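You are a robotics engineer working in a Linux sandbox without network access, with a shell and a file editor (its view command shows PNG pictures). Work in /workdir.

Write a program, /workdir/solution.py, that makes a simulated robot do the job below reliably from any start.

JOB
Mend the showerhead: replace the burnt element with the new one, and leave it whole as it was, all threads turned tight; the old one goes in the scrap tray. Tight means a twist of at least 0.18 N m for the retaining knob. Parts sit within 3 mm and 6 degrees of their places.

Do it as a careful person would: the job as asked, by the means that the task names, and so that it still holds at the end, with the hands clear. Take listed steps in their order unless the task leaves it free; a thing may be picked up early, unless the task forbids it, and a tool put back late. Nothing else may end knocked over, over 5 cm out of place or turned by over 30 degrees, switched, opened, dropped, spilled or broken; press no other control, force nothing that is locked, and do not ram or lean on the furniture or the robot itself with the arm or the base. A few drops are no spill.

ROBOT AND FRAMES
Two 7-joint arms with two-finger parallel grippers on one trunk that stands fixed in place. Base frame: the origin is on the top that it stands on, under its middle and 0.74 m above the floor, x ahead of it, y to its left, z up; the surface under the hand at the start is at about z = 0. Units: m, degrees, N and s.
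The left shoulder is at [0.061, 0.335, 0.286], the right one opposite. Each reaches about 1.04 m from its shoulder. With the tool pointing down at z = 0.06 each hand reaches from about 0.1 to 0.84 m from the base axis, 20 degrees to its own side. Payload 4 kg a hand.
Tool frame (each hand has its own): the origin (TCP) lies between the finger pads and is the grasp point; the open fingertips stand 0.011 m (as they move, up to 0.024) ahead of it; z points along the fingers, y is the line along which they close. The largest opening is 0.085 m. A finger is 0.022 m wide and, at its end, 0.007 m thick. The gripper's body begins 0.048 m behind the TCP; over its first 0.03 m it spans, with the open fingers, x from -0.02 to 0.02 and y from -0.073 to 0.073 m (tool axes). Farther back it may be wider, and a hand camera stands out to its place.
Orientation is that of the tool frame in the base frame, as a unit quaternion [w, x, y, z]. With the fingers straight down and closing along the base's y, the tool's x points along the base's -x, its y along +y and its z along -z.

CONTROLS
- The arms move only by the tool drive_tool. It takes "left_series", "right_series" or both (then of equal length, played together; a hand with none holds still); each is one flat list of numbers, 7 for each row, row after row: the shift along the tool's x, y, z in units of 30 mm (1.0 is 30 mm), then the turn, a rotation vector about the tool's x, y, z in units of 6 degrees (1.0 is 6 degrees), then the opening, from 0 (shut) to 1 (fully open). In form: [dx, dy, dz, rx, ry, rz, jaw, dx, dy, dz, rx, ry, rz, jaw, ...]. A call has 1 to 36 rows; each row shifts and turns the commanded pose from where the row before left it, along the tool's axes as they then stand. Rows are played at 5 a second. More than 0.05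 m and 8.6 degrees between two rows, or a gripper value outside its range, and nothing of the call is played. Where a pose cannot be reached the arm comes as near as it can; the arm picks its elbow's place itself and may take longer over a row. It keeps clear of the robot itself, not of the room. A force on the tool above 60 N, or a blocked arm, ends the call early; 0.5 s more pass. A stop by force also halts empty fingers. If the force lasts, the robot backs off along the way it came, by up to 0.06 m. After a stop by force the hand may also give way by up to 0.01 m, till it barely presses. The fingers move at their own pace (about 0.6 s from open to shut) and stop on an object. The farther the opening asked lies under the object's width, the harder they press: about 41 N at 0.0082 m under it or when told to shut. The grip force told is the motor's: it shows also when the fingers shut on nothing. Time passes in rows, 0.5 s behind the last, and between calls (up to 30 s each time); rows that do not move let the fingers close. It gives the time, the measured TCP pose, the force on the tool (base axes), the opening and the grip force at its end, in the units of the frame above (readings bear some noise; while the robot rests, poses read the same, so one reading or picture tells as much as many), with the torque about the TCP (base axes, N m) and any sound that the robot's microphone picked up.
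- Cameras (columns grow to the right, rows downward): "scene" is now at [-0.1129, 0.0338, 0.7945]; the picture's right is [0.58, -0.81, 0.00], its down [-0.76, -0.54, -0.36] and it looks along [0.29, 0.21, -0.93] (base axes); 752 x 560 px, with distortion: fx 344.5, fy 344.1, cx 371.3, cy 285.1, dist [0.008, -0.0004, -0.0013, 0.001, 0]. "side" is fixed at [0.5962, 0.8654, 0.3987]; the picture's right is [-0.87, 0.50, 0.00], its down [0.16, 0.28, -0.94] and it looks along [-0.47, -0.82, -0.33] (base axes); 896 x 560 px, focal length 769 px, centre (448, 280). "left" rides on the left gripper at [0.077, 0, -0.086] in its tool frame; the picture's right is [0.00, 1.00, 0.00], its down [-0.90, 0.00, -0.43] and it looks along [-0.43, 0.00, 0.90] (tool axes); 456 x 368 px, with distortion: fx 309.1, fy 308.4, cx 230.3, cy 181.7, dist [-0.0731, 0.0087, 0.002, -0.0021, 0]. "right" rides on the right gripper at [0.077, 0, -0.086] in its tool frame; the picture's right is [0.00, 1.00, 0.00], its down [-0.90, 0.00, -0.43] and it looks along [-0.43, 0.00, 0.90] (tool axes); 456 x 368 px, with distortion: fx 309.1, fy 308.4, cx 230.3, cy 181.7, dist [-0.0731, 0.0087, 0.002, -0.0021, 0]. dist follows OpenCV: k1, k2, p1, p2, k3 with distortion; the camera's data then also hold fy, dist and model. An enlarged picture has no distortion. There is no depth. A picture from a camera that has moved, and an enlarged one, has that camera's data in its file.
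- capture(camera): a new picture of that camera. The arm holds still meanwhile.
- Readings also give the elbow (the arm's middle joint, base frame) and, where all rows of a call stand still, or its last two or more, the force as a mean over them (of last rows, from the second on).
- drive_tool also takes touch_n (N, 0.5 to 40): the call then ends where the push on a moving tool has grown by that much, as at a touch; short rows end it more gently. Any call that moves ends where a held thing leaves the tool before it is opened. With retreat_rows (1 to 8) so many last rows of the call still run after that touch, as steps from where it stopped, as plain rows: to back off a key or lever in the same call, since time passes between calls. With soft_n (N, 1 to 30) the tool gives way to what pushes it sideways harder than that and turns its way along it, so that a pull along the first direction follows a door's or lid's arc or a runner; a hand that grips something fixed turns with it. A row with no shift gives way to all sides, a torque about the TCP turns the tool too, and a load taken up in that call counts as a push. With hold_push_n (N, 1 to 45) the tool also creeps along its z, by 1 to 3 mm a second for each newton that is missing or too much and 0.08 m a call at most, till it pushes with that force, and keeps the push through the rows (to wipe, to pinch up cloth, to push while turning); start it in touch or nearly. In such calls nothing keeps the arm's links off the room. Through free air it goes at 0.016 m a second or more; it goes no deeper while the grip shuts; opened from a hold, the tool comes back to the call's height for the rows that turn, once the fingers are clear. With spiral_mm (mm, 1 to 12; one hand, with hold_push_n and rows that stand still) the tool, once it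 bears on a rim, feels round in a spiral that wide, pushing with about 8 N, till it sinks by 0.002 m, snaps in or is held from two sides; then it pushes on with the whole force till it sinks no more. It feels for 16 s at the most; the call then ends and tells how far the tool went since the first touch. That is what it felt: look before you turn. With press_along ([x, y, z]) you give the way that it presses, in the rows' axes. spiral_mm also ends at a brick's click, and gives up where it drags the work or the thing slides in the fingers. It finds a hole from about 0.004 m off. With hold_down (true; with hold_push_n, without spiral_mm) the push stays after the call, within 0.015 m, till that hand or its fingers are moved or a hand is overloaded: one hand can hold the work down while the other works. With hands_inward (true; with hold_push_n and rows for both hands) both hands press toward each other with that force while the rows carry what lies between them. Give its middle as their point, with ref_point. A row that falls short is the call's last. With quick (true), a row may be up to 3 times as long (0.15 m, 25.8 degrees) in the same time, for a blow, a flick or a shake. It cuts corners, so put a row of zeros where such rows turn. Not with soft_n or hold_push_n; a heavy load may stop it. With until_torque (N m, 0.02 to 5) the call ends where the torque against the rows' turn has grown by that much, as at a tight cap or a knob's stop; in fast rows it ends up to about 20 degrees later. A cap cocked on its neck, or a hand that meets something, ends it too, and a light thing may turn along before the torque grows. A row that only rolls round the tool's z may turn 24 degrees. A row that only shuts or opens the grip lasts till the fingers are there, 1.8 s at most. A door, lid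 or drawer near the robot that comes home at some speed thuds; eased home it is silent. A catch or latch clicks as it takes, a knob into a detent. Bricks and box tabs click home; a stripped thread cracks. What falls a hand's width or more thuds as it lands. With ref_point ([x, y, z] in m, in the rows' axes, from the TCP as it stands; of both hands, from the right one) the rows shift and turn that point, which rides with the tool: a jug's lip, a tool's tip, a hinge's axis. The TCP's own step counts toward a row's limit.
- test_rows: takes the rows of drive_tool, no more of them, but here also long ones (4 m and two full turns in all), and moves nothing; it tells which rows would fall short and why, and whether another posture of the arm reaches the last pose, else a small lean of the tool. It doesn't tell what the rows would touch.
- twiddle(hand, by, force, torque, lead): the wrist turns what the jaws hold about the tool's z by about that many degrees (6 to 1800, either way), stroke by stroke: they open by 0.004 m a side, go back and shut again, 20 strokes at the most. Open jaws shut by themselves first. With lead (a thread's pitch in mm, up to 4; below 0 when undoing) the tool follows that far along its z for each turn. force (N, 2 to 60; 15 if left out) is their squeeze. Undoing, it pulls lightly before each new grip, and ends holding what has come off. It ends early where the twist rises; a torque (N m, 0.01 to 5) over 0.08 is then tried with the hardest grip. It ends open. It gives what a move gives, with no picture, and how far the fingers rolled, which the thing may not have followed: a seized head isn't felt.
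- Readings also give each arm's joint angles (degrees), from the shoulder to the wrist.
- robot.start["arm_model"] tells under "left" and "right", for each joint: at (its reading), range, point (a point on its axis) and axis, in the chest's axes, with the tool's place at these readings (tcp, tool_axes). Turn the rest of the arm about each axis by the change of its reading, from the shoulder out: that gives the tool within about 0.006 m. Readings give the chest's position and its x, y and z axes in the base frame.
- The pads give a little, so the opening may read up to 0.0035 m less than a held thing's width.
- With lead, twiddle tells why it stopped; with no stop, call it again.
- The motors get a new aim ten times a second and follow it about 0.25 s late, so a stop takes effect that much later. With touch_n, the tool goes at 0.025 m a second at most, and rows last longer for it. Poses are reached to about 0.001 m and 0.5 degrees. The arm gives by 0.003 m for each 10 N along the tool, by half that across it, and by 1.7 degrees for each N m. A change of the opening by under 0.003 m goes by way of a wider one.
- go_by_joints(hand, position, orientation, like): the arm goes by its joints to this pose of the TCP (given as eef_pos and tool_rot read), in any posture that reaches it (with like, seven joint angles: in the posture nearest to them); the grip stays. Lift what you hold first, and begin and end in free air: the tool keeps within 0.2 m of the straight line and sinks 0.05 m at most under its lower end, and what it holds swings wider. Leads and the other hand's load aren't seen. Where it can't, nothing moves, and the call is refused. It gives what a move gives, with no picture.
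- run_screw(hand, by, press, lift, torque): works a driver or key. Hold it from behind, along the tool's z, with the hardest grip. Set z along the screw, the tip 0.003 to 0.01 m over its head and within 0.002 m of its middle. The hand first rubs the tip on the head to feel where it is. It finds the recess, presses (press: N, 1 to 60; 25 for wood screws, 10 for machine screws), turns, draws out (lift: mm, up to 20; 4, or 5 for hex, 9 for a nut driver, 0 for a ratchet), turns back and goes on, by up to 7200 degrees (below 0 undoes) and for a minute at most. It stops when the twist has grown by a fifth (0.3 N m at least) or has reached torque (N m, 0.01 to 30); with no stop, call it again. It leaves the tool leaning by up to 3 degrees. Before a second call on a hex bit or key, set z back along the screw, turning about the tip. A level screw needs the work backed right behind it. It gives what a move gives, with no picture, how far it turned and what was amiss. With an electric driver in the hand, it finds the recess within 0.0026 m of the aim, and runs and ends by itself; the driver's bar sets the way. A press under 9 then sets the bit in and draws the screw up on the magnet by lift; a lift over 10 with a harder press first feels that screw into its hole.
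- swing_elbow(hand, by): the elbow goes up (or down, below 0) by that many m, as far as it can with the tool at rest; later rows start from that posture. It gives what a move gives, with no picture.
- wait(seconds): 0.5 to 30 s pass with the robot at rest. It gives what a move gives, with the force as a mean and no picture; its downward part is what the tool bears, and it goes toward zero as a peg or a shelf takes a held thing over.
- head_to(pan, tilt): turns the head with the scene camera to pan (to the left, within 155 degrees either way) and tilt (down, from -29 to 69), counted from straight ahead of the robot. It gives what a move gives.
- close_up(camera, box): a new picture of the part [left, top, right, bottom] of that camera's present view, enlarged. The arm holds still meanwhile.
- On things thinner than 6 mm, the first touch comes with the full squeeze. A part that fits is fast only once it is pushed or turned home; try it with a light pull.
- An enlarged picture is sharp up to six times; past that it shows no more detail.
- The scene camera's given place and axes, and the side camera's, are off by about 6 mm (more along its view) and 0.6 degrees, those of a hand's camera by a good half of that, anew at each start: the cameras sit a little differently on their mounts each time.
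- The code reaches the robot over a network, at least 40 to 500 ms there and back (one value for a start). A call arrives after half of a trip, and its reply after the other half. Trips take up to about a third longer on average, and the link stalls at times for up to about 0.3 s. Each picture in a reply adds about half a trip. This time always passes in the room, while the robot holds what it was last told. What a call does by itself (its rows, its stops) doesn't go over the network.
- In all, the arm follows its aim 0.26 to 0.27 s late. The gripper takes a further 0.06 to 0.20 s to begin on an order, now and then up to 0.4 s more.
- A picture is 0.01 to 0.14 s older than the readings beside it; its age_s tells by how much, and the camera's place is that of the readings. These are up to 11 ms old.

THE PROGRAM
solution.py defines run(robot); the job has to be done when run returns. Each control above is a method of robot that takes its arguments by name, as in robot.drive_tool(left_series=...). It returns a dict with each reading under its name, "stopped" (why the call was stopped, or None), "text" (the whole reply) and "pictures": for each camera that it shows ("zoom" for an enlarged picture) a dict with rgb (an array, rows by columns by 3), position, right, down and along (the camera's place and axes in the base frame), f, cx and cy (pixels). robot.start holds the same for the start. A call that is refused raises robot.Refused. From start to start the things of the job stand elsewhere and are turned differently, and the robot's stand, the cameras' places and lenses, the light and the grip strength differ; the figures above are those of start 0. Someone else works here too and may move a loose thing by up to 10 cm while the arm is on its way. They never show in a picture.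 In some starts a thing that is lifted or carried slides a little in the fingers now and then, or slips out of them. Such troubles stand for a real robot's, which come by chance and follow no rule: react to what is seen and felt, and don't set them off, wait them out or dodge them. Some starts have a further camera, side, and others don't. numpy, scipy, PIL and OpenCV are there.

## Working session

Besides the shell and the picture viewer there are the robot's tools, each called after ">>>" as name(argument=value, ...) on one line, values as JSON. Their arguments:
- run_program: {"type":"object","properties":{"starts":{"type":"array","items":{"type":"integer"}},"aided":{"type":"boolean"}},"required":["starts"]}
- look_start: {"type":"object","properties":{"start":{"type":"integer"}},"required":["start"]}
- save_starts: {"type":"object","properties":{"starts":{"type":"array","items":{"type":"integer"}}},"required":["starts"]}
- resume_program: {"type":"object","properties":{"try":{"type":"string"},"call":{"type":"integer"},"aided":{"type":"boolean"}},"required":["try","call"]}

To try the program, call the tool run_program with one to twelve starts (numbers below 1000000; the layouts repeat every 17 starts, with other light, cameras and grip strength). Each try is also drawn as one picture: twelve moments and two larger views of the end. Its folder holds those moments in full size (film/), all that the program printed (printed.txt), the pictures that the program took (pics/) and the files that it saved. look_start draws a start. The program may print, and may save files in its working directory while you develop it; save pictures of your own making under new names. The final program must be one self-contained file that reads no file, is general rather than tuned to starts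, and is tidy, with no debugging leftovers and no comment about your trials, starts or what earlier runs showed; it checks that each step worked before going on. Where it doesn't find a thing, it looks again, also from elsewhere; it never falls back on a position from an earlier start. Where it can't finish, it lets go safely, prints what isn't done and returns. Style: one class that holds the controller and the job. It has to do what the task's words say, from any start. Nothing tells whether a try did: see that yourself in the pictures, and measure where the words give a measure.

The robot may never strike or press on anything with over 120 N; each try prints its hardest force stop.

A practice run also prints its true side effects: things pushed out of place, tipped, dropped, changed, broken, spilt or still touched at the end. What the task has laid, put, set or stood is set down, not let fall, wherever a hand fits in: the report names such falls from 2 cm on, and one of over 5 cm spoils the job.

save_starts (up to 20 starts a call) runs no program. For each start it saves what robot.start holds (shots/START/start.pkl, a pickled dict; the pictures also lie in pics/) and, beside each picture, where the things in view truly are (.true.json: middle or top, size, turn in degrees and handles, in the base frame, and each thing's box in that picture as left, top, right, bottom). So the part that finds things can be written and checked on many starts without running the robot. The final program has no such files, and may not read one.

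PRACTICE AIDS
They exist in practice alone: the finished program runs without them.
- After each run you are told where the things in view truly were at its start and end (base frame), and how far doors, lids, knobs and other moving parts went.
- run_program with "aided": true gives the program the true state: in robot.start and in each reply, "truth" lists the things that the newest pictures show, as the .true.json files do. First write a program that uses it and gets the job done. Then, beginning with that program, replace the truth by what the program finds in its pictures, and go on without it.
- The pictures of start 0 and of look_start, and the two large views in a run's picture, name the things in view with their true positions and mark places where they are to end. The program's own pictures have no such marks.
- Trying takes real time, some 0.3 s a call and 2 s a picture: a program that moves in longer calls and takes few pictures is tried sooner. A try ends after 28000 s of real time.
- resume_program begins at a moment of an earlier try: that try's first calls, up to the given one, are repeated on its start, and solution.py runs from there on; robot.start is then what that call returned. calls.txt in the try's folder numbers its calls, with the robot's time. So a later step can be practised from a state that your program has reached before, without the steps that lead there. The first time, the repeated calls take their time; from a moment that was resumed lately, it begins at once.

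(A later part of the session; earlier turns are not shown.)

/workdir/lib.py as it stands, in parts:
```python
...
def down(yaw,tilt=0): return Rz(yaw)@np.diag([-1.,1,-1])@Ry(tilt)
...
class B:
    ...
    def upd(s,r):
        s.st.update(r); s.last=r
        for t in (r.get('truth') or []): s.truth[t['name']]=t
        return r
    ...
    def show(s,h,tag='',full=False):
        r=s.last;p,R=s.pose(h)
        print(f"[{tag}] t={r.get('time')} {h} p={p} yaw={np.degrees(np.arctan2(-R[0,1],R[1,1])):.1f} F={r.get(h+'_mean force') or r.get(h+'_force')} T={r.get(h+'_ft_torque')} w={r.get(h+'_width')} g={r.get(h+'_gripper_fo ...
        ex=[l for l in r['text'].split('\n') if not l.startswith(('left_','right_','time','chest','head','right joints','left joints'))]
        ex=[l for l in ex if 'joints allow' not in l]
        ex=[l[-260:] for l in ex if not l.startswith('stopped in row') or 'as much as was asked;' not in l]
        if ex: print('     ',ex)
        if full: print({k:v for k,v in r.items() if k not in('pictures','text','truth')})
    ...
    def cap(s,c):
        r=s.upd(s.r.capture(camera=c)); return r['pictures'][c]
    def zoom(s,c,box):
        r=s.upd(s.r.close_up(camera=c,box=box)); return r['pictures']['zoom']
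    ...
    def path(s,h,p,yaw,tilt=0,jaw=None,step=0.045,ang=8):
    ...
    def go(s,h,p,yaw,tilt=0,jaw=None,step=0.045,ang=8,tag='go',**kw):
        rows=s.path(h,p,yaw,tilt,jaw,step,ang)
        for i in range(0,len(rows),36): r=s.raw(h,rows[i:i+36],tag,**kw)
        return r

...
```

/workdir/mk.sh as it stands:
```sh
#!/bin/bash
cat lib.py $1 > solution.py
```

```bash
cd /workdir
cat > e11.py <<'E'
def run(robot):
    b=B(robot); log={}
    def both(L,R):
        l=b.path('left',*L); r=b.path('right',*R); n=max(len(l),len(r))
        l+=[[0]*6+[1]]*(n-len(l)); r+=[[0]*6+[1]]*(n-len(r))
        b.upd(robot.drive_tool(left_series=[float(x) for q in l for x in q],right_series=[float(x) for q in r for x in q])); b.show('left'); b.show('right')
    both(([0.36,0.30,0.38],0,8),([0.36,-0.22,0.38],0,8))
    b.cap('left'); b.cap('right')
    both(([0.25,0.17,0.38],0,22),([0.25,-0.13,0.38],0,22))
    b.cap('left'); b.cap('right')
    c=np.array(b.truth['retaining knob']['centre'])
    h='right' if c[1]>0 else 'left'; s=1 if h=='right' else -1
    P={h:([c[0],c[1],0.21],0,0),('left' if h=='right' else 'right'):([0.36,0.42*s,0.33],0,0)}
    both(P['left'],P['right'])
    b.cap(h); b.zoom(h,[110,70,350,270])
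    b.go(h,[c[0],c[1],0.21],-110*s)
    b.cap(h); b.zoom(h,[110,70,350,270])
E
./mk.sh e11.py
```

```text
(no output)
```

>>> run_program(starts=[0,1,2,4,5,6,7,8,9,10,11,12], aided=true)

```text
start 0: the program crashed; ended at 1 s after 1 calls; force stops 0; side effects: none; picture: runs/014_start0/film.png
truly, at the start (base frame, m): shower body middle [0.152, 0.166, 0.064], turned 133.0 degrees; spray rose middle [0.127, 0.192, 0.091], turned 133.0 degrees; new element middle [0.263, 0.438, 0.026], turned -4.0 degrees; retaining knob middle [0.127, 0.192, 0.125], turned 133.0 degrees; shower scrap top [0.237, -0.074, 0.004], turned -88.0 degrees; small orange t-shirt middle [0.429, 0.48, 0.023]; red plug middle [0.348, 0.595, 0.006], turned 55.0 degrees; red lead middle [0.463, 0.614, 0.002]; red plug middle [0.348, 0.633, 0.006], turned -84.0 degrees; spares tray middle [0.245, 0.416, 0.011], turned -103.0 degrees; black plug middle [0.398, 0.653, 0.006], turned -75.0 degrees; black plug middle [0.398, 0.691, 0.006], turned -70.0 degrees; black lead middle [0.512, 0.672, 0.002]; leaflet middle [0.598, 0.156, 0.133], turned -89.0 degrees; yellow plug middle [0.348, 0.711, 0.006], turned 69.0 degrees; scrap tray middle [0.237, -0.074, 0.011], turned -88.0 degrees
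truly, at the end (base frame, m): shower body middle [0.152, 0.166, 0.064], turned 133.0 degrees; spray rose middle [0.127, 0.192, 0.091], turned 133.0 degrees; new element middle [0.263, 0.438, 0.026], turned -4.0 degrees; retaining knob middle [0.127, 0.192, 0.125], turned 133.0 degrees; shower scrap top [0.237, -0.074, 0.004], turned -88.0 degrees; small orange t-shirt middle [0.429, 0.48, 0.023]; red plug middle [0.348, 0.595, 0.006], turned 55.0 degrees; red lead middle [0.463, 0.614, 0.002]; red plug middle [0.348, 0.633, 0.006], turned -84.0 degrees; spares tray middle [0.245, 0.416, 0.011], turned -103.0 degrees; black plug middle [0.398, 0.653, 0.006], turned -75.0 degrees; black plug middle [0.398, 0.691, 0.006], turned -70.0 degrees; black lead middle [0.512, 0.672, 0.002]; leaflet middle [0.598, 0.156, 0.133], turned -89.0 degrees; yellow plug middle [0.348, 0.711, 0.006], turned 69.0 degrees; scrap tray middle [0.237, -0.074, 0.011], turned -88.0 degrees
Traceback (most recent call last):
  File "solution.py", line 102, in run
    both(([0.36,0.30,0.38],0,8),([0.36,-0.22,0.38],0,8))
    ~~~~^^^^^^^^^^^^^^^^^^^^^^^^^^^^^^^^^^^^^^^^^^^^^^^^
  File "solution.py", line 101, in both
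    b.upd(robot.drive_tool(left_series=[float(x) for q in l for x in q],right_series=[float(x) for q in r for x in q])); b.show('left'); b.show('right')
          ~~~~~~~~~~~~~~~~^^^^^^^^^^^^^^^^^^^^^^^^^^^^^^^^^^^^^^^^^^^^^^^^^^^^^^^^^^^^^^^^^^^^^^^^^^^^^^^^^^^^^^^^^^^^
Refused: series must be a list of 7 to 252 entries

start 1: the program crashed; ended at 7 s after 7 calls; force stops 0; side effects: none; picture: runs/014_start1/film.png
truly, at the start (base frame, m): shower body middle [0.279, -0.052, 0.064], turned -150.0 degrees; spray rose middle [0.248, -0.07, 0.091], turned -150.0 degrees; new element middle [0.162, 0.221, 0.026], turned -37.0 degrees; retaining knob middle [0.248, -0.07, 0.125], turned -150.0 degrees; shower scrap top [0.188, -0.278, 0.004], turned -89.0 degrees; small yellow t-shirt middle [0.374, -0.403, 0.021]; leaflet middle [0.58, -0.007, 0.133], turned -90.0 degrees; green lead middle [0.412, -0.554, 0.002]; green plug middle [0.298, -0.535, 0.006], turned -77.0 degrees; scrap tray middle [0.188, -0.278, 0.011], turned -89.0 degrees; blue plug middle [0.348, -0.593, 0.006], turned -75.0 degrees; green plug middle [0.298, -0.573, 0.006], turned -79.0 degrees; blue lead middle [0.462, -0.612, 0.002]; blue plug middle [0.348, -0.631, 0.006], turned 86.0 degrees; white plug middle [0.298, -0.65, 0.006], turned 89.0 degrees; small orange t-shirt middle [0.379, 0.28, 0.023]
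truly, at the end (base frame, m): shower body middle [0.279, -0.052, 0.064], turned -150.0 degrees; spray rose middle [0.248, -0.07, 0.091], turned -150.0 degrees; new element middle [0.162, 0.221, 0.026], turned -37.0 degrees; retaining knob middle [0.248, -0.07, 0.125], turned -150.0 degrees; shower scrap top [0.188, -0.278, 0.004], turned -89.0 degrees; spares tray middle [0.2, 0.17, 0.011], turned -90.0 degrees; small orange t-shirt middle [0.379, 0.28, 0.023]; scrap tray middle [0.188, -0.278, 0.011], turned -89.0 degrees; red plug middle [0.298, 0.395, 0.006], turned 55.0 degrees
[] t=2.9 left p=[0.3601 0.2976 0.3796] yaw=-0.2 F=[-0.6, 0.0, -0.1] T=[-0.03, 0.01, -0.01] w=0.085 g=0.0 stop=None q=[7, 4, 2, 90, -1, 94, 175]
[] t=2.9 right p=[ 0.3601 -0.2196  0.3807] yaw=-0.2 F=[0.4, -0.5, 0.1] T=[0.03, 0.01, 0.01] w=0.0851 g=0.1 stop=None q=[136, -32, 80, 88, 25, 102, 125]
[] t=5.9 left p=[0.2502 0.1706 0.3804] yaw=0.2 F=[-0.3, 0.4, 0.2] T=[0.0, -0.03, -0.02] w=0.085 g=0.1 stop=None q=[19, 5, -8, 92, -10, 102, 152]
[] t=5.9 right p=[ 0.2499 -0.1291  0.3809] yaw=0.2 F=[0.2, -0.4, 0.2] T=[0.02, 0.07, 0.0] w=0.0851 g=0.1 stop=None q=[151, -29, 85, 91, 9, 100, 113]
Traceback (most recent call last):
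  File "solution.py", line 109, in run
    both(P['left'],P['right'])
    ~~~~^^^^^^^^^^^^^^^^^^^^^^
  File "solution.py", line 101, in both
    b.upd(robot.drive_tool(left_series=[float(x) for q in l for x in q],right_series=[float(x) for q in r for x in q])); b.show('left'); b.show('right')
          ~~~~~~~~~~~~~~~~^^^^^^^^^^^^^^^^^^^^^^^^^^^^^^^^^^^^^^^^^^^^^^^^^^^^^^^^^^^^^^^^^^^^^^^^^^^^^^^^^^^^^^^^^^^^
Refused: series must be a list of 7 to 252 entries

start 2: the program crashed; ended at 0 s after 1 calls; force stops 0; side effects: none; picture: runs/014_start2/film.png
truly, at the start (base frame, m): shower body middle [0.255, -0.097, 0.064], turned -146.0 degrees; spray rose middle [0.226, -0.117, 0.091], turned -146.0 degrees; new element middle [0.204, 0.25, 0.022], turned 43.0 degrees; retaining knob middle [0.226, -0.117, 0.125], turned -146.0 degrees; shower scrap top [0.211, -0.294, 0.004], turned -102.0 degrees; small yellow t-shirt middle [0.374, -0.453, 0.021]; green lead middle [0.412, -0.604, 0.002]; leaflet middle [0.563, -0.154, 0.133], turned -89.0 degrees; blue lead middle [0.462, -0.662, 0.002]; blue plug middle [0.348, -0.643, 0.006], turned -75.0 degrees; green plug middle [0.298, -0.585, 0.006], turned -77.0 degrees; green plug middle [0.298, -0.623, 0.006], turned -79.0 degrees; blue plug middle [0.348, -0.681, 0.006], turned 86.0 degrees; small orange t-shirt middle [0.379, 0.23, 0.023]; maize cup middle [0.88, 0.08, 0.168], turned 0.0 degrees; white plug middle [0.298, -0.7, 0.006], turned 89.0 degrees
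truly, at the end (base frame, m): shower body middle [0.255, -0.097, 0.064], turned -146.0 degrees; spray rose middle [0.226, -0.117, 0.091], turned -146.0 degrees; new element middle [0.204, 0.25, 0.022], turned 43.0 degrees; retaining knob middle [0.226, -0.117, 0.125], turned -146.0 degrees; shower scrap top [0.211, -0.294, 0.004], turned -102.0 degrees; small yellow t-shirt middle [0.374, -0.453, 0.021]; green lead middle [0.412, -0.604, 0.002]; leaflet middle [0.563, -0.154, 0.133], turned -89.0 degrees; blue lead middle [0.462, -0.662, 0.002]; blue plug middle [0.348, -0.643, 0.006], turned -75.0 degrees; green plug middle [0.298, -0.585, 0.006], turned -77.0 degrees; green plug middle [0.298, -0.623, 0.006], turned -79.0 degrees; blue plug middle [0.348, -0.681, 0.006], turned 86.0 degrees; small orange t-shirt middle [0.379, 0.23, 0.023]; maize cup middle [0.88, 0.08, 0.168], turned 0.0 degrees; white plug middle [0.298, -0.7, 0.006], turned 89.0 degrees
Traceback (most recent call last):
  File "solution.py", line 102, in run
    both(([0.36,0.30,0.38],0,8),([0.36,-0.22,0.38],0,8))
    ~~~~^^^^^^^^^^^^^^^^^^^^^^^^^^^^^^^^^^^^^^^^^^^^^^^^
  File "solution.py", line 101, in both
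    b.upd(robot.drive_tool(left_series=[float(x) for q in l for x in q],right_series=[float(x) for q in r for x in q])); b.show('left'); b.show('right')
          ~~~~~~~~~~~~~~~~^^^^^^^^^^^^^^^^^^^^^^^^^^^^^^^^^^^^^^^^^^^^^^^^^^^^^^^^^^^^^^^^^^^^^^^^^^^^^^^^^^^^^^^^^^^^
Refused: series must be a list of 7 to 252 entries

start 4: the program crashed; ended at 0 s after 1 calls; force stops 0; side effects: none; picture: runs/014_start4/film.png
truly, at the start (base frame, m): shower body middle [0.313, -0.088, 0.064], turned -155.0 degrees; spray rose middle [0.28, -0.103, 0.091], turned -155.0 degrees; new element middle [0.237, 0.16, 0.026], turned -145.0 degrees; retaining knob middle [0.28, -0.103, 0.125], turned -155.0 degrees; shower scrap top [0.227, -0.286, 0.004], turned -96.0 degrees; small yellow t-shirt middle [0.374, -0.453, 0.021]; leaflet middle [0.576, -0.139, 0.133], turned -93.0 degrees; small orange t-shirt middle [0.379, 0.23, 0.023]; green lead middle [0.412, -0.604, 0.002]; blue lead middle [0.462, -0.662, 0.002]; blue plug middle [0.348, -0.643, 0.006], turned -75.0 degrees; green plug middle [0.298, -0.585, 0.006], turned -77.0 degrees; green plug middle [0.298, -0.623, 0.006], turned -79.0 degrees; blue plug middle [0.348, -0.681, 0.006], turned 86.0 degrees; spares tray middle [0.204, 0.119, 0.011], turned -87.0 degrees; white plug middle [0.298, -0.7, 0.006], turned 89.0 degrees
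truly, at the end (base frame, m): shower body middle [0.313, -0.088, 0.064], turned -155.0 degrees; spray rose middle [0.28, -0.103, 0.091], turned -155.0 degrees; new element middle [0.237, 0.16, 0.026], turned -145.0 degrees; retaining knob middle [0.28, -0.103, 0.125], turned -155.0 degrees; shower scrap top [0.227, -0.286, 0.004], turned -96.0 degrees; small yellow t-shirt middle [0.374, -0.453, 0.021]; leaflet middle [0.576, -0.139, 0.133], turned -93.0 degrees; small orange t-shirt middle [0.379, 0.23, 0.023]; green lead middle [0.412, -0.604, 0.002]; blue lead middle [0.462, -0.662, 0.002]; blue plug middle [0.348, -0.643, 0.006], turned -75.0 degrees; green plug middle [0.298, -0.585, 0.006], turned -77.0 degrees; green plug middle [0.298, -0.623, 0.006], turned -79.0 degrees; blue plug middle [0.348, -0.681, 0.006], turned 86.0 degrees; spares tray middle [0.204, 0.119, 0.011], turned -87.0 degrees; white plug middle [0.298, -0.7, 0.006], turned 89.0 degrees
Traceback (most recent call last):
  File "solution.py", line 102, in run
    both(([0.36,0.30,0.38],0,8),([0.36,-0.22,0.38],0,8))
    ~~~~^^^^^^^^^^^^^^^^^^^^^^^^^^^^^^^^^^^^^^^^^^^^^^^^
  File "solution.py", line 101, in both
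    b.upd(robot.drive_tool(left_series=[float(x) for q in l for x in q],right_series=[float(x) for q in r for x in q])); b.show('left'); b.show('right')
          ~~~~~~~~~~~~~~~~^^^^^^^^^^^^^^^^^^^^^^^^^^^^^^^^^^^^^^^^^^^^^^^^^^^^^^^^^^^^^^^^^^^^^^^^^^^^^^^^^^^^^^^^^^^^
Refused: series must be a list of 7 to 252 entries

start 5: the program crashed; ended at 0 s after 1 calls; force stops 0; side effects: none; picture: runs/014_start5/film.png
truly, at the start (base frame, m): shower body middle [0.15, 0.158, 0.064], turned 157.0 degrees; spray rose middle [0.117, 0.172, 0.091], turned 157.0 degrees; new element middle [0.266, 0.512, 0.022], turned -116.0 degrees; retaining knob middle [0.117, 0.172, 0.125], turned 157.0 degrees; shower scrap top [0.245, -0.078, 0.004], turned -91.0 degrees; small orange t-shirt middle [0.429, 0.48, 0.023]; red lead middle [0.463, 0.614, 0.002]; red plug middle [0.348, 0.595, 0.006], turned 55.0 degrees; black plug middle [0.398, 0.653, 0.006], turned -75.0 degrees; red plug middle [0.348, 0.633, 0.006], turned -84.0 degrees; black lead middle [0.512, 0.672, 0.002]; black plug middle [0.398, 0.691, 0.006], turned -70.0 degrees; leaflet middle [0.655, 0.089, 0.133], turned -90.0 degrees; scrap tray middle [0.245, -0.078, 0.011], turned -91.0 degrees; yellow lead middle [0.462, 0.73, 0.002]; yellow plug middle [0.348, 0.711, 0.006], turned 69.0 degrees
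truly, at the end (base frame, m): shower body middle [0.15, 0.158, 0.064], turned 157.0 degrees; spray rose middle [0.117, 0.172, 0.091], turned 157.0 degrees; new element middle [0.266, 0.512, 0.022], turned -116.0 degrees; retaining knob middle [0.117, 0.172, 0.125], turned 157.0 degrees; shower scrap top [0.245, -0.078, 0.004], turned -91.0 degrees; small orange t-shirt middle [0.429, 0.48, 0.023]; red lead middle [0.463, 0.614, 0.002]; red plug middle [0.348, 0.595, 0.006], turned 55.0 degrees; black plug middle [0.398, 0.653, 0.006], turned -75.0 degrees; red plug middle [0.348, 0.633, 0.006], turned -84.0 degrees; black lead middle [0.512, 0.672, 0.002]; black plug middle [0.398, 0.691, 0.006], turned -70.0 degrees; leaflet middle [0.655, 0.089, 0.133], turned -90.0 degrees; scrap tray middle [0.245, -0.078, 0.011], turned -91.0 degrees; yellow lead middle [0.462, 0.73, 0.002]; yellow plug middle [0.348, 0.711, 0.006], turned 69.0 degrees
Traceback (most recent call last):
  File "solution.py", line 102, in run
    both(([0.36,0.30,0.38],0,8),([0.36,-0.22,0.38],0,8))
    ~~~~^^^^^^^^^^^^^^^^^^^^^^^^^^^^^^^^^^^^^^^^^^^^^^^^
  File "solution.py", line 101, in both
    b.upd(robot.drive_tool(left_series=[float(x) for q in l for x in q],right_series=[float(x) for q in r for x in q])); b.show('left'); b.show('right')
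          ~~~~~~~~~~~~~~~~^^^^^^^^^^^^^^^^^^^^^^^^^^^^^^^^^^^^^^^^^^^^^^^^^^^^^^^^^^^^^^^^^^^^^^^^^^^^^^^^^^^^^^^^^^^^
Refused: series must be a list of 7 to 252 entries

start 6: the program crashed; ended at 5 s after 7 calls; force stops 0; side effects: none; picture: runs/014_start6/film.png
truly, at the start (base frame, m): shower body middle [0.182, 0.018, 0.064], turned -161.0 degrees; spray rose middle [0.148, 0.007, 0.091], turned -161.0 degrees; new element middle [0.056, 0.24, 0.022], turned 126.0 degrees; retaining knob middle [0.148, 0.007, 0.125], turned -161.0 degrees; shower scrap top [0.211, -0.191, 0.004], turned -94.0 degrees; leaflet middle [0.538, -0.034, 0.133], turned -89.0 degrees; small orange t-shirt middle [0.379, 0.33, 0.023]; spares tray middle [0.219, 0.229, 0.011], turned -84.0 degrees; scrap tray middle [0.211, -0.191, 0.011], turned -94.0 degrees; red plug middle [0.298, 0.445, 0.006], turned 55.0 degrees; red lead middle [0.413, 0.464, 0.002]; small yellow t-shirt middle [0.374, -0.353, 0.021]; red plug middle [0.298, 0.483, 0.006], turned -84.0 degrees; black plug middle [0.348, 0.503, 0.006], turned -75.0 degrees
truly, at the end (base frame, m): shower body middle [0.182, 0.018, 0.064], turned -161.0 degrees; spray rose middle [0.148, 0.007, 0.091], turned -161.0 degrees; new element middle [0.056, 0.24, 0.022], turned 126.0 degrees; retaining knob middle [0.148, 0.007, 0.125], turned -161.0 degrees; shower scrap top [0.211, -0.191, 0.004], turned -94.0 degrees; scrap tray middle [0.211, -0.191, 0.011], turned -94.0 degrees; spares tray middle [0.219, 0.229, 0.011], turned -84.0 degrees; small orange t-shirt middle [0.379, 0.33, 0.023]; leaflet middle [0.538, -0.034, 0.133], turned -89.0 degrees; small yellow t-shirt middle [0.374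, -0.353, 0.021]
[] t=1.4 left p=[0.3608 0.3015 0.3789] yaw=-0.1 F=[0.7, -0.4, 0.7] T=[-0.01, 0.02, -0.01] w=0.0853 g=0.1 stop=None q=[-53, 36, -103, 88, 29, 105, 132]
[] t=1.4 right p=[ 0.3594 -0.2214  0.3817] yaw=0.1 F=[0.5, -0.1, -1.0] T=[0.06, 0.02, 0.02] w=0.0852 g=0.0 stop=None q=[6, 6, -12, 87, -2, 94, 162]
[] t=3.8 left p=[0.2484 0.1669 0.3801] yaw=0.2 F=[0.3, -0.3, 0.2] T=[-0.01, -0.03, -0.01] w=0.0853 g=0.1 stop=None q=[-32, 30, -94, 91, 10, 102, 115]
[] t=3.8 right p=[ 0.2491 -0.1297  0.3774] yaw=0.1 F=[-1.1, 0.5, 0.4] T=[0.03, 0.01, 0.01] w=0.0852 g=0.1 stop=None q=[17, 8, -20, 89, -10, 101, 143]
Traceback (most recent call last):
  File "solution.py", line 109, in run
    both(P['left'],P['right'])
    ~~~~^^^^^^^^^^^^^^^^^^^^^^
  File "solution.py", line 101, in both
    b.upd(robot.drive_tool(left_series=[float(x) for q in l for x in q],right_series=[float(x) for q in r for x in q])); b.show('left'); b.show('right')
          ~~~~~~~~~~~~~~~~^^^^^^^^^^^^^^^^^^^^^^^^^^^^^^^^^^^^^^^^^^^^^^^^^^^^^^^^^^^^^^^^^^^^^^^^^^^^^^^^^^^^^^^^^^^^
Refused: series must be a list of 7 to 252 entries

start 7: the program crashed; ended at 0 s after 1 calls; force stops 0; side effects: none; picture: runs/014_start7/film.png
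truly, at the start (base frame, m): shower body middle [0.232, -0.089, 0.064], turned -133.0 degrees; spray rose middle [0.208, -0.115, 0.091], turned -133.0 degrees; new element middle [0.203, 0.141, 0.026], turned 161.0 degrees; retaining knob middle [0.208, -0.115, 0.125], turned -133.0 degrees; shower scrap top [0.226, -0.293, 0.004], turned -84.0 degrees; leaflet middle [0.603, -0.088, 0.133], turned -88.0 degrees; small yellow t-shirt middle [0.374, -0.453, 0.021]; green plug middle [0.298, -0.585, 0.006], turned -77.0 degrees; green lead middle [0.412, -0.604, 0.002]; green plug middle [0.298, -0.623, 0.006], turned -79.0 degrees; blue plug middle [0.348, -0.643, 0.006], turned -75.0 degrees; blue plug middle [0.348, -0.681, 0.006], turned 86.0 degrees; blue lead middle [0.462, -0.662, 0.002]; scrap tray middle [0.226, -0.293, 0.011], turned -84.0 degrees; white plug middle [0.298, -0.7, 0.006], turned 89.0 degrees; small orange t-shirt middle [0.379, 0.23, 0.023]
truly, at the end (base frame, m): shower body middle [0.232, -0.089, 0.064], turned -133.0 degrees; spray rose middle [0.208, -0.115, 0.091], turned -133.0 degrees; new element middle [0.203, 0.141, 0.026], turned 161.0 degrees; retaining knob middle [0.208, -0.115, 0.125], turned -133.0 degrees; shower scrap top [0.226, -0.293, 0.004], turned -84.0 degrees; leaflet middle [0.603, -0.088, 0.133], turned -88.0 degrees; small yellow t-shirt middle [0.374, -0.453, 0.021]; green plug middle [0.298, -0.585, 0.006], turned -77.0 degrees; green lead middle [0.412, -0.604, 0.002]; green plug middle [0.298, -0.623, 0.006], turned -79.0 degrees; blue plug middle [0.348, -0.643, 0.006], turned -75.0 degrees; blue plug middle [0.348, -0.681, 0.006], turned 86.0 degrees; blue lead middle [0.462, -0.662, 0.002]; scrap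 tray middle [0.226, -0.293, 0.011], turned -84.0 degrees; white plug middle [0.298, -0.7, 0.006], turned 89.0 degrees; small orange t-shirt middle [0.379, 0.23, 0.023]
Traceback (most recent call last):
  File "solution.py", line 102, in run
    both(([0.36,0.30,0.38],0,8),([0.36,-0.22,0.38],0,8))
    ~~~~^^^^^^^^^^^^^^^^^^^^^^^^^^^^^^^^^^^^^^^^^^^^^^^^
  File "solution.py", line 101, in both
    b.upd(robot.drive_tool(left_series=[float(x) for q in l for x in q],right_series=[float(x) for q in r for x in q])); b.show('left'); b.show('right')
          ~~~~~~~~~~~~~~~~^^^^^^^^^^^^^^^^^^^^^^^^^^^^^^^^^^^^^^^^^^^^^^^^^^^^^^^^^^^^^^^^^^^^^^^^^^^^^^^^^^^^^^^^^^^^
Refused: series must be a list of 7 to 252 entries

start 8: the program crashed; ended at 5 s after 7 calls; force stops 0; side effects: none; picture: runs/014_start8/film.png
truly, at the start (base frame, m): shower body middle [0.226, 0.009, 0.064], turned 147.0 degrees; spray rose middle [0.196, 0.029, 0.091], turned 147.0 degrees; new element middle [0.158, 0.154, 0.022], turned 157.0 degrees; retaining knob middle [0.196, 0.029, 0.125], turned 147.0 degrees; shower scrap top [0.255, -0.2, 0.004], turned -97.0 degrees; small orange t-shirt middle [0.429, 0.33, 0.023]; small yellow t-shirt middle [0.424, -0.353, 0.021]; leaflet middle [0.643, -0.044, 0.133], turned -95.0 degrees; scrap tray middle [0.255, -0.2, 0.011], turned -97.0 degrees; red lead middle [0.463, 0.464, 0.002]; spares tray middle [0.267, 0.231, 0.011], turned -88.0 degrees; red plug middle [0.348, 0.445, 0.006], turned 55.0 degrees; black plug middle [0.398, 0.503, 0.006], turned -75.0 degrees; red plug middle [0.348, 0.483, 0.006], turned -84.0 degrees; black lead middle [0.512, 0.522, 0.002]; black plug middle [0.398, 0.541, 0.006], turned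 -70.0 degrees
truly, at the end (base frame, m): shower body middle [0.226, 0.009, 0.064], turned 147.0 degrees; spray rose middle [0.196, 0.029, 0.091], turned 147.0 degrees; new element middle [0.158, 0.154, 0.022], turned 157.0 degrees; retaining knob middle [0.196, 0.029, 0.125], turned 147.0 degrees; shower scrap top [0.255, -0.2, 0.004], turned -97.0 degrees; spares tray middle [0.267, 0.231, 0.011], turned -88.0 degrees; scrap tray middle [0.255, -0.2, 0.011], turned -97.0 degrees; small orange t-shirt middle [0.429, 0.33, 0.023]
[] t=1.5 left p=[0.3606 0.2992 0.3793] yaw=0.0 F=[-0.2, -0.6, -0.5] T=[-0.03, 0.01, -0.01] w=0.0853 g=0.0 stop=None q=[-46, 10, -60, 88, 6, 95, 166]
[] t=1.5 right p=[ 0.3593 -0.2211  0.3795] yaw=0.1 F=[0.1, -0.7, -0.4] T=[-0.01, 0.0, -0.04] w=0.0852 g=0.0 stop=None q=[-37, 19, -75, 86, 13, 96, 142]
[] t=4.0 left p=[0.2512 0.1709 0.3797] yaw=-0.1 F=[0.2, -0.1, 0.1] T=[-0.02, 0.0, 0.01] w=0.0853 g=0.1 stop=None q=[-25, 12, -64, 91, -3, 101, 140]
[] t=4.0 right p=[ 0.2511 -0.1297  0.3811] yaw=-0.1 F=[0.7, 1.0, 0.8] T=[-0.03, 0.08, -0.03] w=0.0852 g=0.1 stop=None q=[-20, 20, -74, 88, 1, 100, 125]
Traceback (most recent call last):
  File "solution.py", line 109, in run
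    both(P['left'],P['right'])
    ~~~~^^^^^^^^^^^^^^^^^^^^^^
  File "solution.py", line 101, in both
    b.upd(robot.drive_tool(left_series=[float(x) for q in l for x in q],right_series=[float(x) for q in r for x in q])); b.show('left'); b.show('right')
          ~~~~~~~~~~~~~~~~^^^^^^^^^^^^^^^^^^^^^^^^^^^^^^^^^^^^^^^^^^^^^^^^^^^^^^^^^^^^^^^^^^^^^^^^^^^^^^^^^^^^^^^^^^^^
Refused: series must be a list of 7 to 252 entries

start 9: the program crashed; ended at 0 s after 1 calls; force stops 0; side effects: none; picture: runs/014_start9/film.png
truly, at the start (base frame, m): shower body middle [0.098, 0.127, 0.064], turned 179.0 degrees; spray rose middle [0.062, 0.128, 0.091], turned 179.0 degrees; new element middle [0.26, 0.016, 0.022], turned -167.0 degrees; retaining knob middle [0.062, 0.128, 0.125], turned 179.0 degrees; shower scrap top [0.177, -0.184, 0.004], turned -77.0 degrees; leaflet middle [0.593, -0.008, 0.133], turned -91.0 degrees; small orange t-shirt middle [0.379, 0.38, 0.023]; red lead middle [0.413, 0.514, 0.002]; black lead middle [0.462, 0.572, 0.002]; black plug middle [0.348, 0.553, 0.006], turned -75.0 degrees; red plug middle [0.298, 0.495, 0.006], turned 55.0 degrees; red plug middle [0.298, 0.533, 0.006], turned -84.0 degrees; black plug middle [0.348, 0.591, 0.006], turned -70.0 degrees; yellow lead middle [0.412, 0.63, 0.002]; yellow plug middle [0.298, 0.611, 0.006], turned 69.0 degrees; scrap tray middle [0.177, -0.184, 0.011], turned -77.0 degrees
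truly, at the end (base frame, m): shower body middle [0.098, 0.127, 0.064], turned 179.0 degrees; spray rose middle [0.062, 0.128, 0.091], turned 179.0 degrees; new element middle [0.26, 0.016, 0.022], turned -167.0 degrees; retaining knob middle [0.062, 0.128, 0.125], turned 179.0 degrees; shower scrap top [0.177, -0.184, 0.004], turned -77.0 degrees; leaflet middle [0.593, -0.008, 0.133], turned -91.0 degrees; small orange t-shirt middle [0.379, 0.38, 0.023]; red lead middle [0.413, 0.514, 0.002]; black lead middle [0.462, 0.572, 0.002]; black plug middle [0.348, 0.553, 0.006], turned -75.0 degrees; red plug middle [0.298, 0.495, 0.006], turned 55.0 degrees; red plug middle [0.298, 0.533, 0.006], turned -84.0 degrees; black plug middle [0.348, 0.591, 0.006], turned -70.0 degrees; yellow lead middle [0.412, 0.63, 0.002]; yellow plug middle [0.298, 0.611, 0.006], turned 69.0 degrees; scrap tray middle [0.177, -0.184, 0.011], turned -77.0 degrees
Traceback (most recent call last):
  File "solution.py", line 102, in run
    both(([0.36,0.30,0.38],0,8),([0.36,-0.22,0.38],0,8))
    ~~~~^^^^^^^^^^^^^^^^^^^^^^^^^^^^^^^^^^^^^^^^^^^^^^^^
  File "solution.py", line 101, in both
    b.upd(robot.drive_tool(left_series=[float(x) for q in l for x in q],right_series=[float(x) for q in r for x in q])); b.show('left'); b.show('right')
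          ~~~~~~~~~~~~~~~~^^^^^^^^^^^^^^^^^^^^^^^^^^^^^^^^^^^^^^^^^^^^^^^^^^^^^^^^^^^^^^^^^^^^^^^^^^^^^^^^^^^^^^^^^^^^
Refused: series must be a list of 7 to 252 entries

start 10: the program crashed; ended at 5 s after 7 calls; force stops 0; side effects: none; picture: runs/014_start10/film.png
truly, at the start (base frame, m): shower body middle [0.22, -0.053, 0.064], turned -158.0 degrees; spray rose middle [0.187, -0.067, 0.091], turned -158.0 degrees; new element middle [0.208, 0.161, 0.026], turned -27.0 degrees; retaining knob middle [0.187, -0.067, 0.125], turned -158.0 degrees; shower scrap top [0.25, -0.256, 0.004], turned -89.0 degrees; small yellow t-shirt middle [0.424, -0.403, 0.021]; leaflet middle [0.596, -0.058, 0.133], turned -92.0 degrees; green plug middle [0.348, -0.535, 0.006], turned -77.0 degrees; scrap tray middle [0.25, -0.256, 0.011], turned -89.0 degrees; green plug middle [0.348, -0.573, 0.006], turned -79.0 degrees; green lead middle [0.462, -0.554, 0.002]; blue plug middle [0.398, -0.593, 0.006], turned -75.0 degrees; blue plug middle [0.398, -0.631, 0.006], turned 86.0 degrees; small orange t-shirt middle [0.429, 0.28, 0.023]; blue lead middle [0.512, -0.612, 0.002]; white plug middle [0.348, -0.65, 0.006], turned 89.0 degrees
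truly, at the end (base frame, m): shower body middle [0.22, -0.053, 0.064], turned -158.0 degrees; spray rose middle [0.187, -0.067, 0.091], turned -158.0 degrees; new element middle [0.208, 0.161, 0.026], turned -27.0 degrees; retaining knob middle [0.187, -0.067, 0.125], turned -158.0 degrees; shower scrap top [0.25, -0.256, 0.004], turned -89.0 degrees; spares tray middle [0.244, 0.182, 0.011], turned -72.0 degrees; scrap tray middle [0.25, -0.256, 0.011], turned -89.0 degrees; small orange t-shirt middle [0.429, 0.28, 0.023]; red plug middle [0.348, 0.395, 0.006], turned 55.0 degrees
[] t=2.8 left p=[0.3602 0.3023 0.3805] yaw=0.2 F=[0.3, -0.3, -0.6] T=[0.05, -0.01, -0.03] w=0.0853 g=0.0 stop=None q=[-6, 4, -11, 89, 0, 94, 174]
[] t=2.8 right p=[ 0.3579 -0.2209  0.3848] yaw=-0.1 F=[0.2, -0.1, 0.3] T=[0.0, 0.01, 0.02] w=0.0855 g=0.0 stop=None q=[134, -30, 81, 88, 23, 101, 128]
[] t=4.6 left p=[0.2476 0.1706 0.3801] yaw=-0.4 F=[-0.2, -0.2, -0.3] T=[0.0, 0.0, -0.02] w=0.0853 g=0.1 stop=None q=[8, 5, -22, 92, -9, 102, 150]
[] t=4.6 right p=[ 0.2514 -0.1279  0.3774] yaw=0.4 F=[0.0, 0.3, 0.0] T=[-0.03, -0.01, 0.01] w=0.0855 g=0.1 stop=None q=[152, -28, 88, 91, 8, 100, 115]
Traceback (most recent call last):
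  File "solution.py", line 109, in run
    both(P['left'],P['right'])
    ~~~~^^^^^^^^^^^^^^^^^^^^^^
  File "solution.py", line 101, in both
    b.upd(robot.drive_tool(left_series=[float(x) for q in l for x in q],right_series=[float(x) for q in r for x in q])); b.show('left'); b.show('right')
          ~~~~~~~~~~~~~~~~^^^^^^^^^^^^^^^^^^^^^^^^^^^^^^^^^^^^^^^^^^^^^^^^^^^^^^^^^^^^^^^^^^^^^^^^^^^^^^^^^^^^^^^^^^^^
Refused: series must be a list of 7 to 252 entries

start 11: the program crashed; ended at 0 s after 1 calls; force stops 0; side effects: none; picture: runs/014_start11/film.png
truly, at the start (base frame, m): shower body middle [0.226, -0.109, 0.064], turned -162.0 degrees; spray rose middle [0.192, -0.121, 0.091], turned -162.0 degrees; new element middle [0.159, 0.086, 0.026], turned -135.0 degrees; retaining knob middle [0.192, -0.121, 0.125], turned -162.0 degrees; shower scrap top [0.207, -0.305, 0.004], turned -97.0 degrees; small yellow t-shirt middle [0.374, -0.453, 0.021]; leaflet middle [0.539, -0.156, 0.133], turned -87.0 degrees; green lead middle [0.412, -0.604, 0.002]; green plug middle [0.298, -0.585, 0.006], turned -77.0 degrees; blue plug middle [0.348, -0.643, 0.006], turned -75.0 degrees; green plug middle [0.298, -0.623, 0.006], turned -79.0 degrees; blue plug middle [0.348, -0.681, 0.006], turned 86.0 degrees; blue lead middle [0.462, -0.662, 0.002]; white plug middle [0.298, -0.7, 0.006], turned 89.0 degrees; scrap tray middle [0.207, -0.305, 0.011], turned -97.0 degrees; spares tray middle [0.186, 0.116, 0.011], turned -83.0 degrees
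truly, at the end (base frame, m): shower body middle [0.226, -0.109, 0.064], turned -162.0 degrees; spray rose middle [0.192, -0.121, 0.091], turned -162.0 degrees; new element middle [0.159, 0.086, 0.026], turned -135.0 degrees; retaining knob middle [0.192, -0.121, 0.125], turned -162.0 degrees; shower scrap top [0.207, -0.305, 0.004], turned -97.0 degrees; small yellow t-shirt middle [0.374, -0.453, 0.021]; leaflet middle [0.539, -0.156, 0.133], turned -87.0 degrees; green lead middle [0.412, -0.604, 0.002]; green plug middle [0.298, -0.585, 0.006], turned -77.0 degrees; blue plug middle [0.348, -0.643, 0.006], turned -75.0 degrees; green plug middle [0.298, -0.623, 0.006], turned -79.0 degrees; blue plug middle [0.348, -0.681, 0.006], turned 86.0 degrees; blue lead middle [0.462, -0.662, 0.002]; white plug middle [0.298, -0.7, 0.006], turned 89.0 degrees; scrap tray middle [0.207, -0.305, 0.011], turned -97.0 degrees; spares tray middle [0.186, 0.116, 0.011], turned -83.0 degrees
Traceback (most recent call last):
  File "solution.py", line 102, in run
    both(([0.36,0.30,0.38],0,8),([0.36,-0.22,0.38],0,8))
    ~~~~^^^^^^^^^^^^^^^^^^^^^^^^^^^^^^^^^^^^^^^^^^^^^^^^
  File "solution.py", line 101, in both
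    b.upd(robot.drive_tool(left_series=[float(x) for q in l for x in q],right_series=[float(x) for q in r for x in q])); b.show('left'); b.show('right')
          ~~~~~~~~~~~~~~~~^^^^^^^^^^^^^^^^^^^^^^^^^^^^^^^^^^^^^^^^^^^^^^^^^^^^^^^^^^^^^^^^^^^^^^^^^^^^^^^^^^^^^^^^^^^^
Refused: series must be a list of 7 to 252 entries

start 12: the program crashed; ended at 0 s after 1 calls; force stops 0; side effects: none; picture: runs/014_start12/film.png
truly, at the start (base frame, m): shower body middle [0.212, -0.084, 0.064], turned -176.0 degrees; spray rose middle [0.176, -0.087, 0.091], turned -176.0 degrees; new element middle [0.222, 0.055, 0.022], turned 6.0 degrees; retaining knob middle [0.176, -0.087, 0.125], turned -176.0 degrees; shower scrap top [0.249, -0.264, 0.004], turned -93.0 degrees; leaflet middle [0.649, -0.048, 0.133], turned -94.0 degrees; small yellow t-shirt middle [0.424, -0.403, 0.021]; green plug middle [0.348, -0.535, 0.006], turned -77.0 degrees; green lead middle [0.462, -0.554, 0.002]; blue plug middle [0.398, -0.593, 0.006], turned -75.0 degrees; green plug middle [0.348, -0.573, 0.006], turned -79.0 degrees; blue plug middle [0.398, -0.631, 0.006], turned 86.0 degrees; blue lead middle [0.512, -0.612, 0.002]; white plug middle [0.348, -0.65, 0.006], turned 89.0 degrees; small orange t-shirt middle [0.429, 0.28, 0.023]; bean cup middle [0.93, -0.02, 0.168], turned 0.0 degrees
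truly, at the end (base frame, m): shower body middle [0.212, -0.084, 0.064], turned -176.0 degrees; spray rose middle [0.176, -0.087, 0.091], turned -176.0 degrees; new element middle [0.222, 0.055, 0.022], turned 6.0 degrees; retaining knob middle [0.176, -0.087, 0.125], turned -176.0 degrees; shower scrap top [0.249, -0.264, 0.004], turned -93.0 degrees; leaflet middle [0.649, -0.048, 0.133], turned -94.0 degrees; small yellow t-shirt middle [0.424, -0.403, 0.021]; green plug middle [0.348, -0.535, 0.006], turned -77.0 degrees; green lead middle [0.462, -0.554, 0.002]; blue plug middle [0.398, -0.593, 0.006], turned -75.0 degrees; green plug middle [0.348, -0.573, 0.006], turned -79.0 degrees; blue plug middle [0.398, -0.631, 0.006], turned 86.0 degrees; blue lead middle [0.512, -0.612, 0.002]; white plug middle [0.348, -0.65, 0.006], turned 89.0 degrees; small orange t-shirt middle [0.429, 0.28, 0.023]; bean cup middle [0.93, -0.02, 0.168], turned 0.0 degrees
Traceback (most recent call last):
  File "solution.py", line 102, in run
    both(([0.36,0.30,0.38],0,8),([0.36,-0.22,0.38],0,8))
    ~~~~^^^^^^^^^^^^^^^^^^^^^^^^^^^^^^^^^^^^^^^^^^^^^^^^
  File "solution.py", line 101, in both
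    b.upd(robot.drive_tool(left_series=[float(x) for q in l for x in q],right_series=[float(x) for q in r for x in q])); b.show('left'); b.show('right')
          ~~~~~~~~~~~~~~~~^^^^^^^^^^^^^^^^^^^^^^^^^^^^^^^^^^^^^^^^^^^^^^^^^^^^^^^^^^^^^^^^^^^^^^^^^^^^^^^^^^^^^^^^^^^^
Refused: series must be a list of 7 to 252 entries
```

```bash
cd /workdir; ls -l --time-style=full-iso -d runs/*/film.png | tail -12 | cut -c38-
```

```text
-01-01 00:00:00.000000000 +0000 runs/014_start0/film.png
-01-01 00:00:00.000000000 +0000 runs/014_start1/film.png
-01-01 00:00:00.000000000 +0000 runs/014_start10/film.png
-01-01 00:00:00.000000000 +0000 runs/014_start11/film.png
-01-01 00:00:00.000000000 +0000 runs/014_start12/film.png
-01-01 00:00:00.000000000 +0000 runs/014_start2/film.png
-01-01 00:00:00.000000000 +0000 runs/014_start4/film.png
-01-01 00:00:00.000000000 +0000 runs/014_start5/film.png
-01-01 00:00:00.000000000 +0000 runs/014_start6/film.png
-01-01 00:00:00.000000000 +0000 runs/014_start7/film.png
-01-01 00:00:00.000000000 +0000 runs/014_start8/film.png
-01-01 00:00:00.000000000 +0000 runs/014_start9/film.png
```

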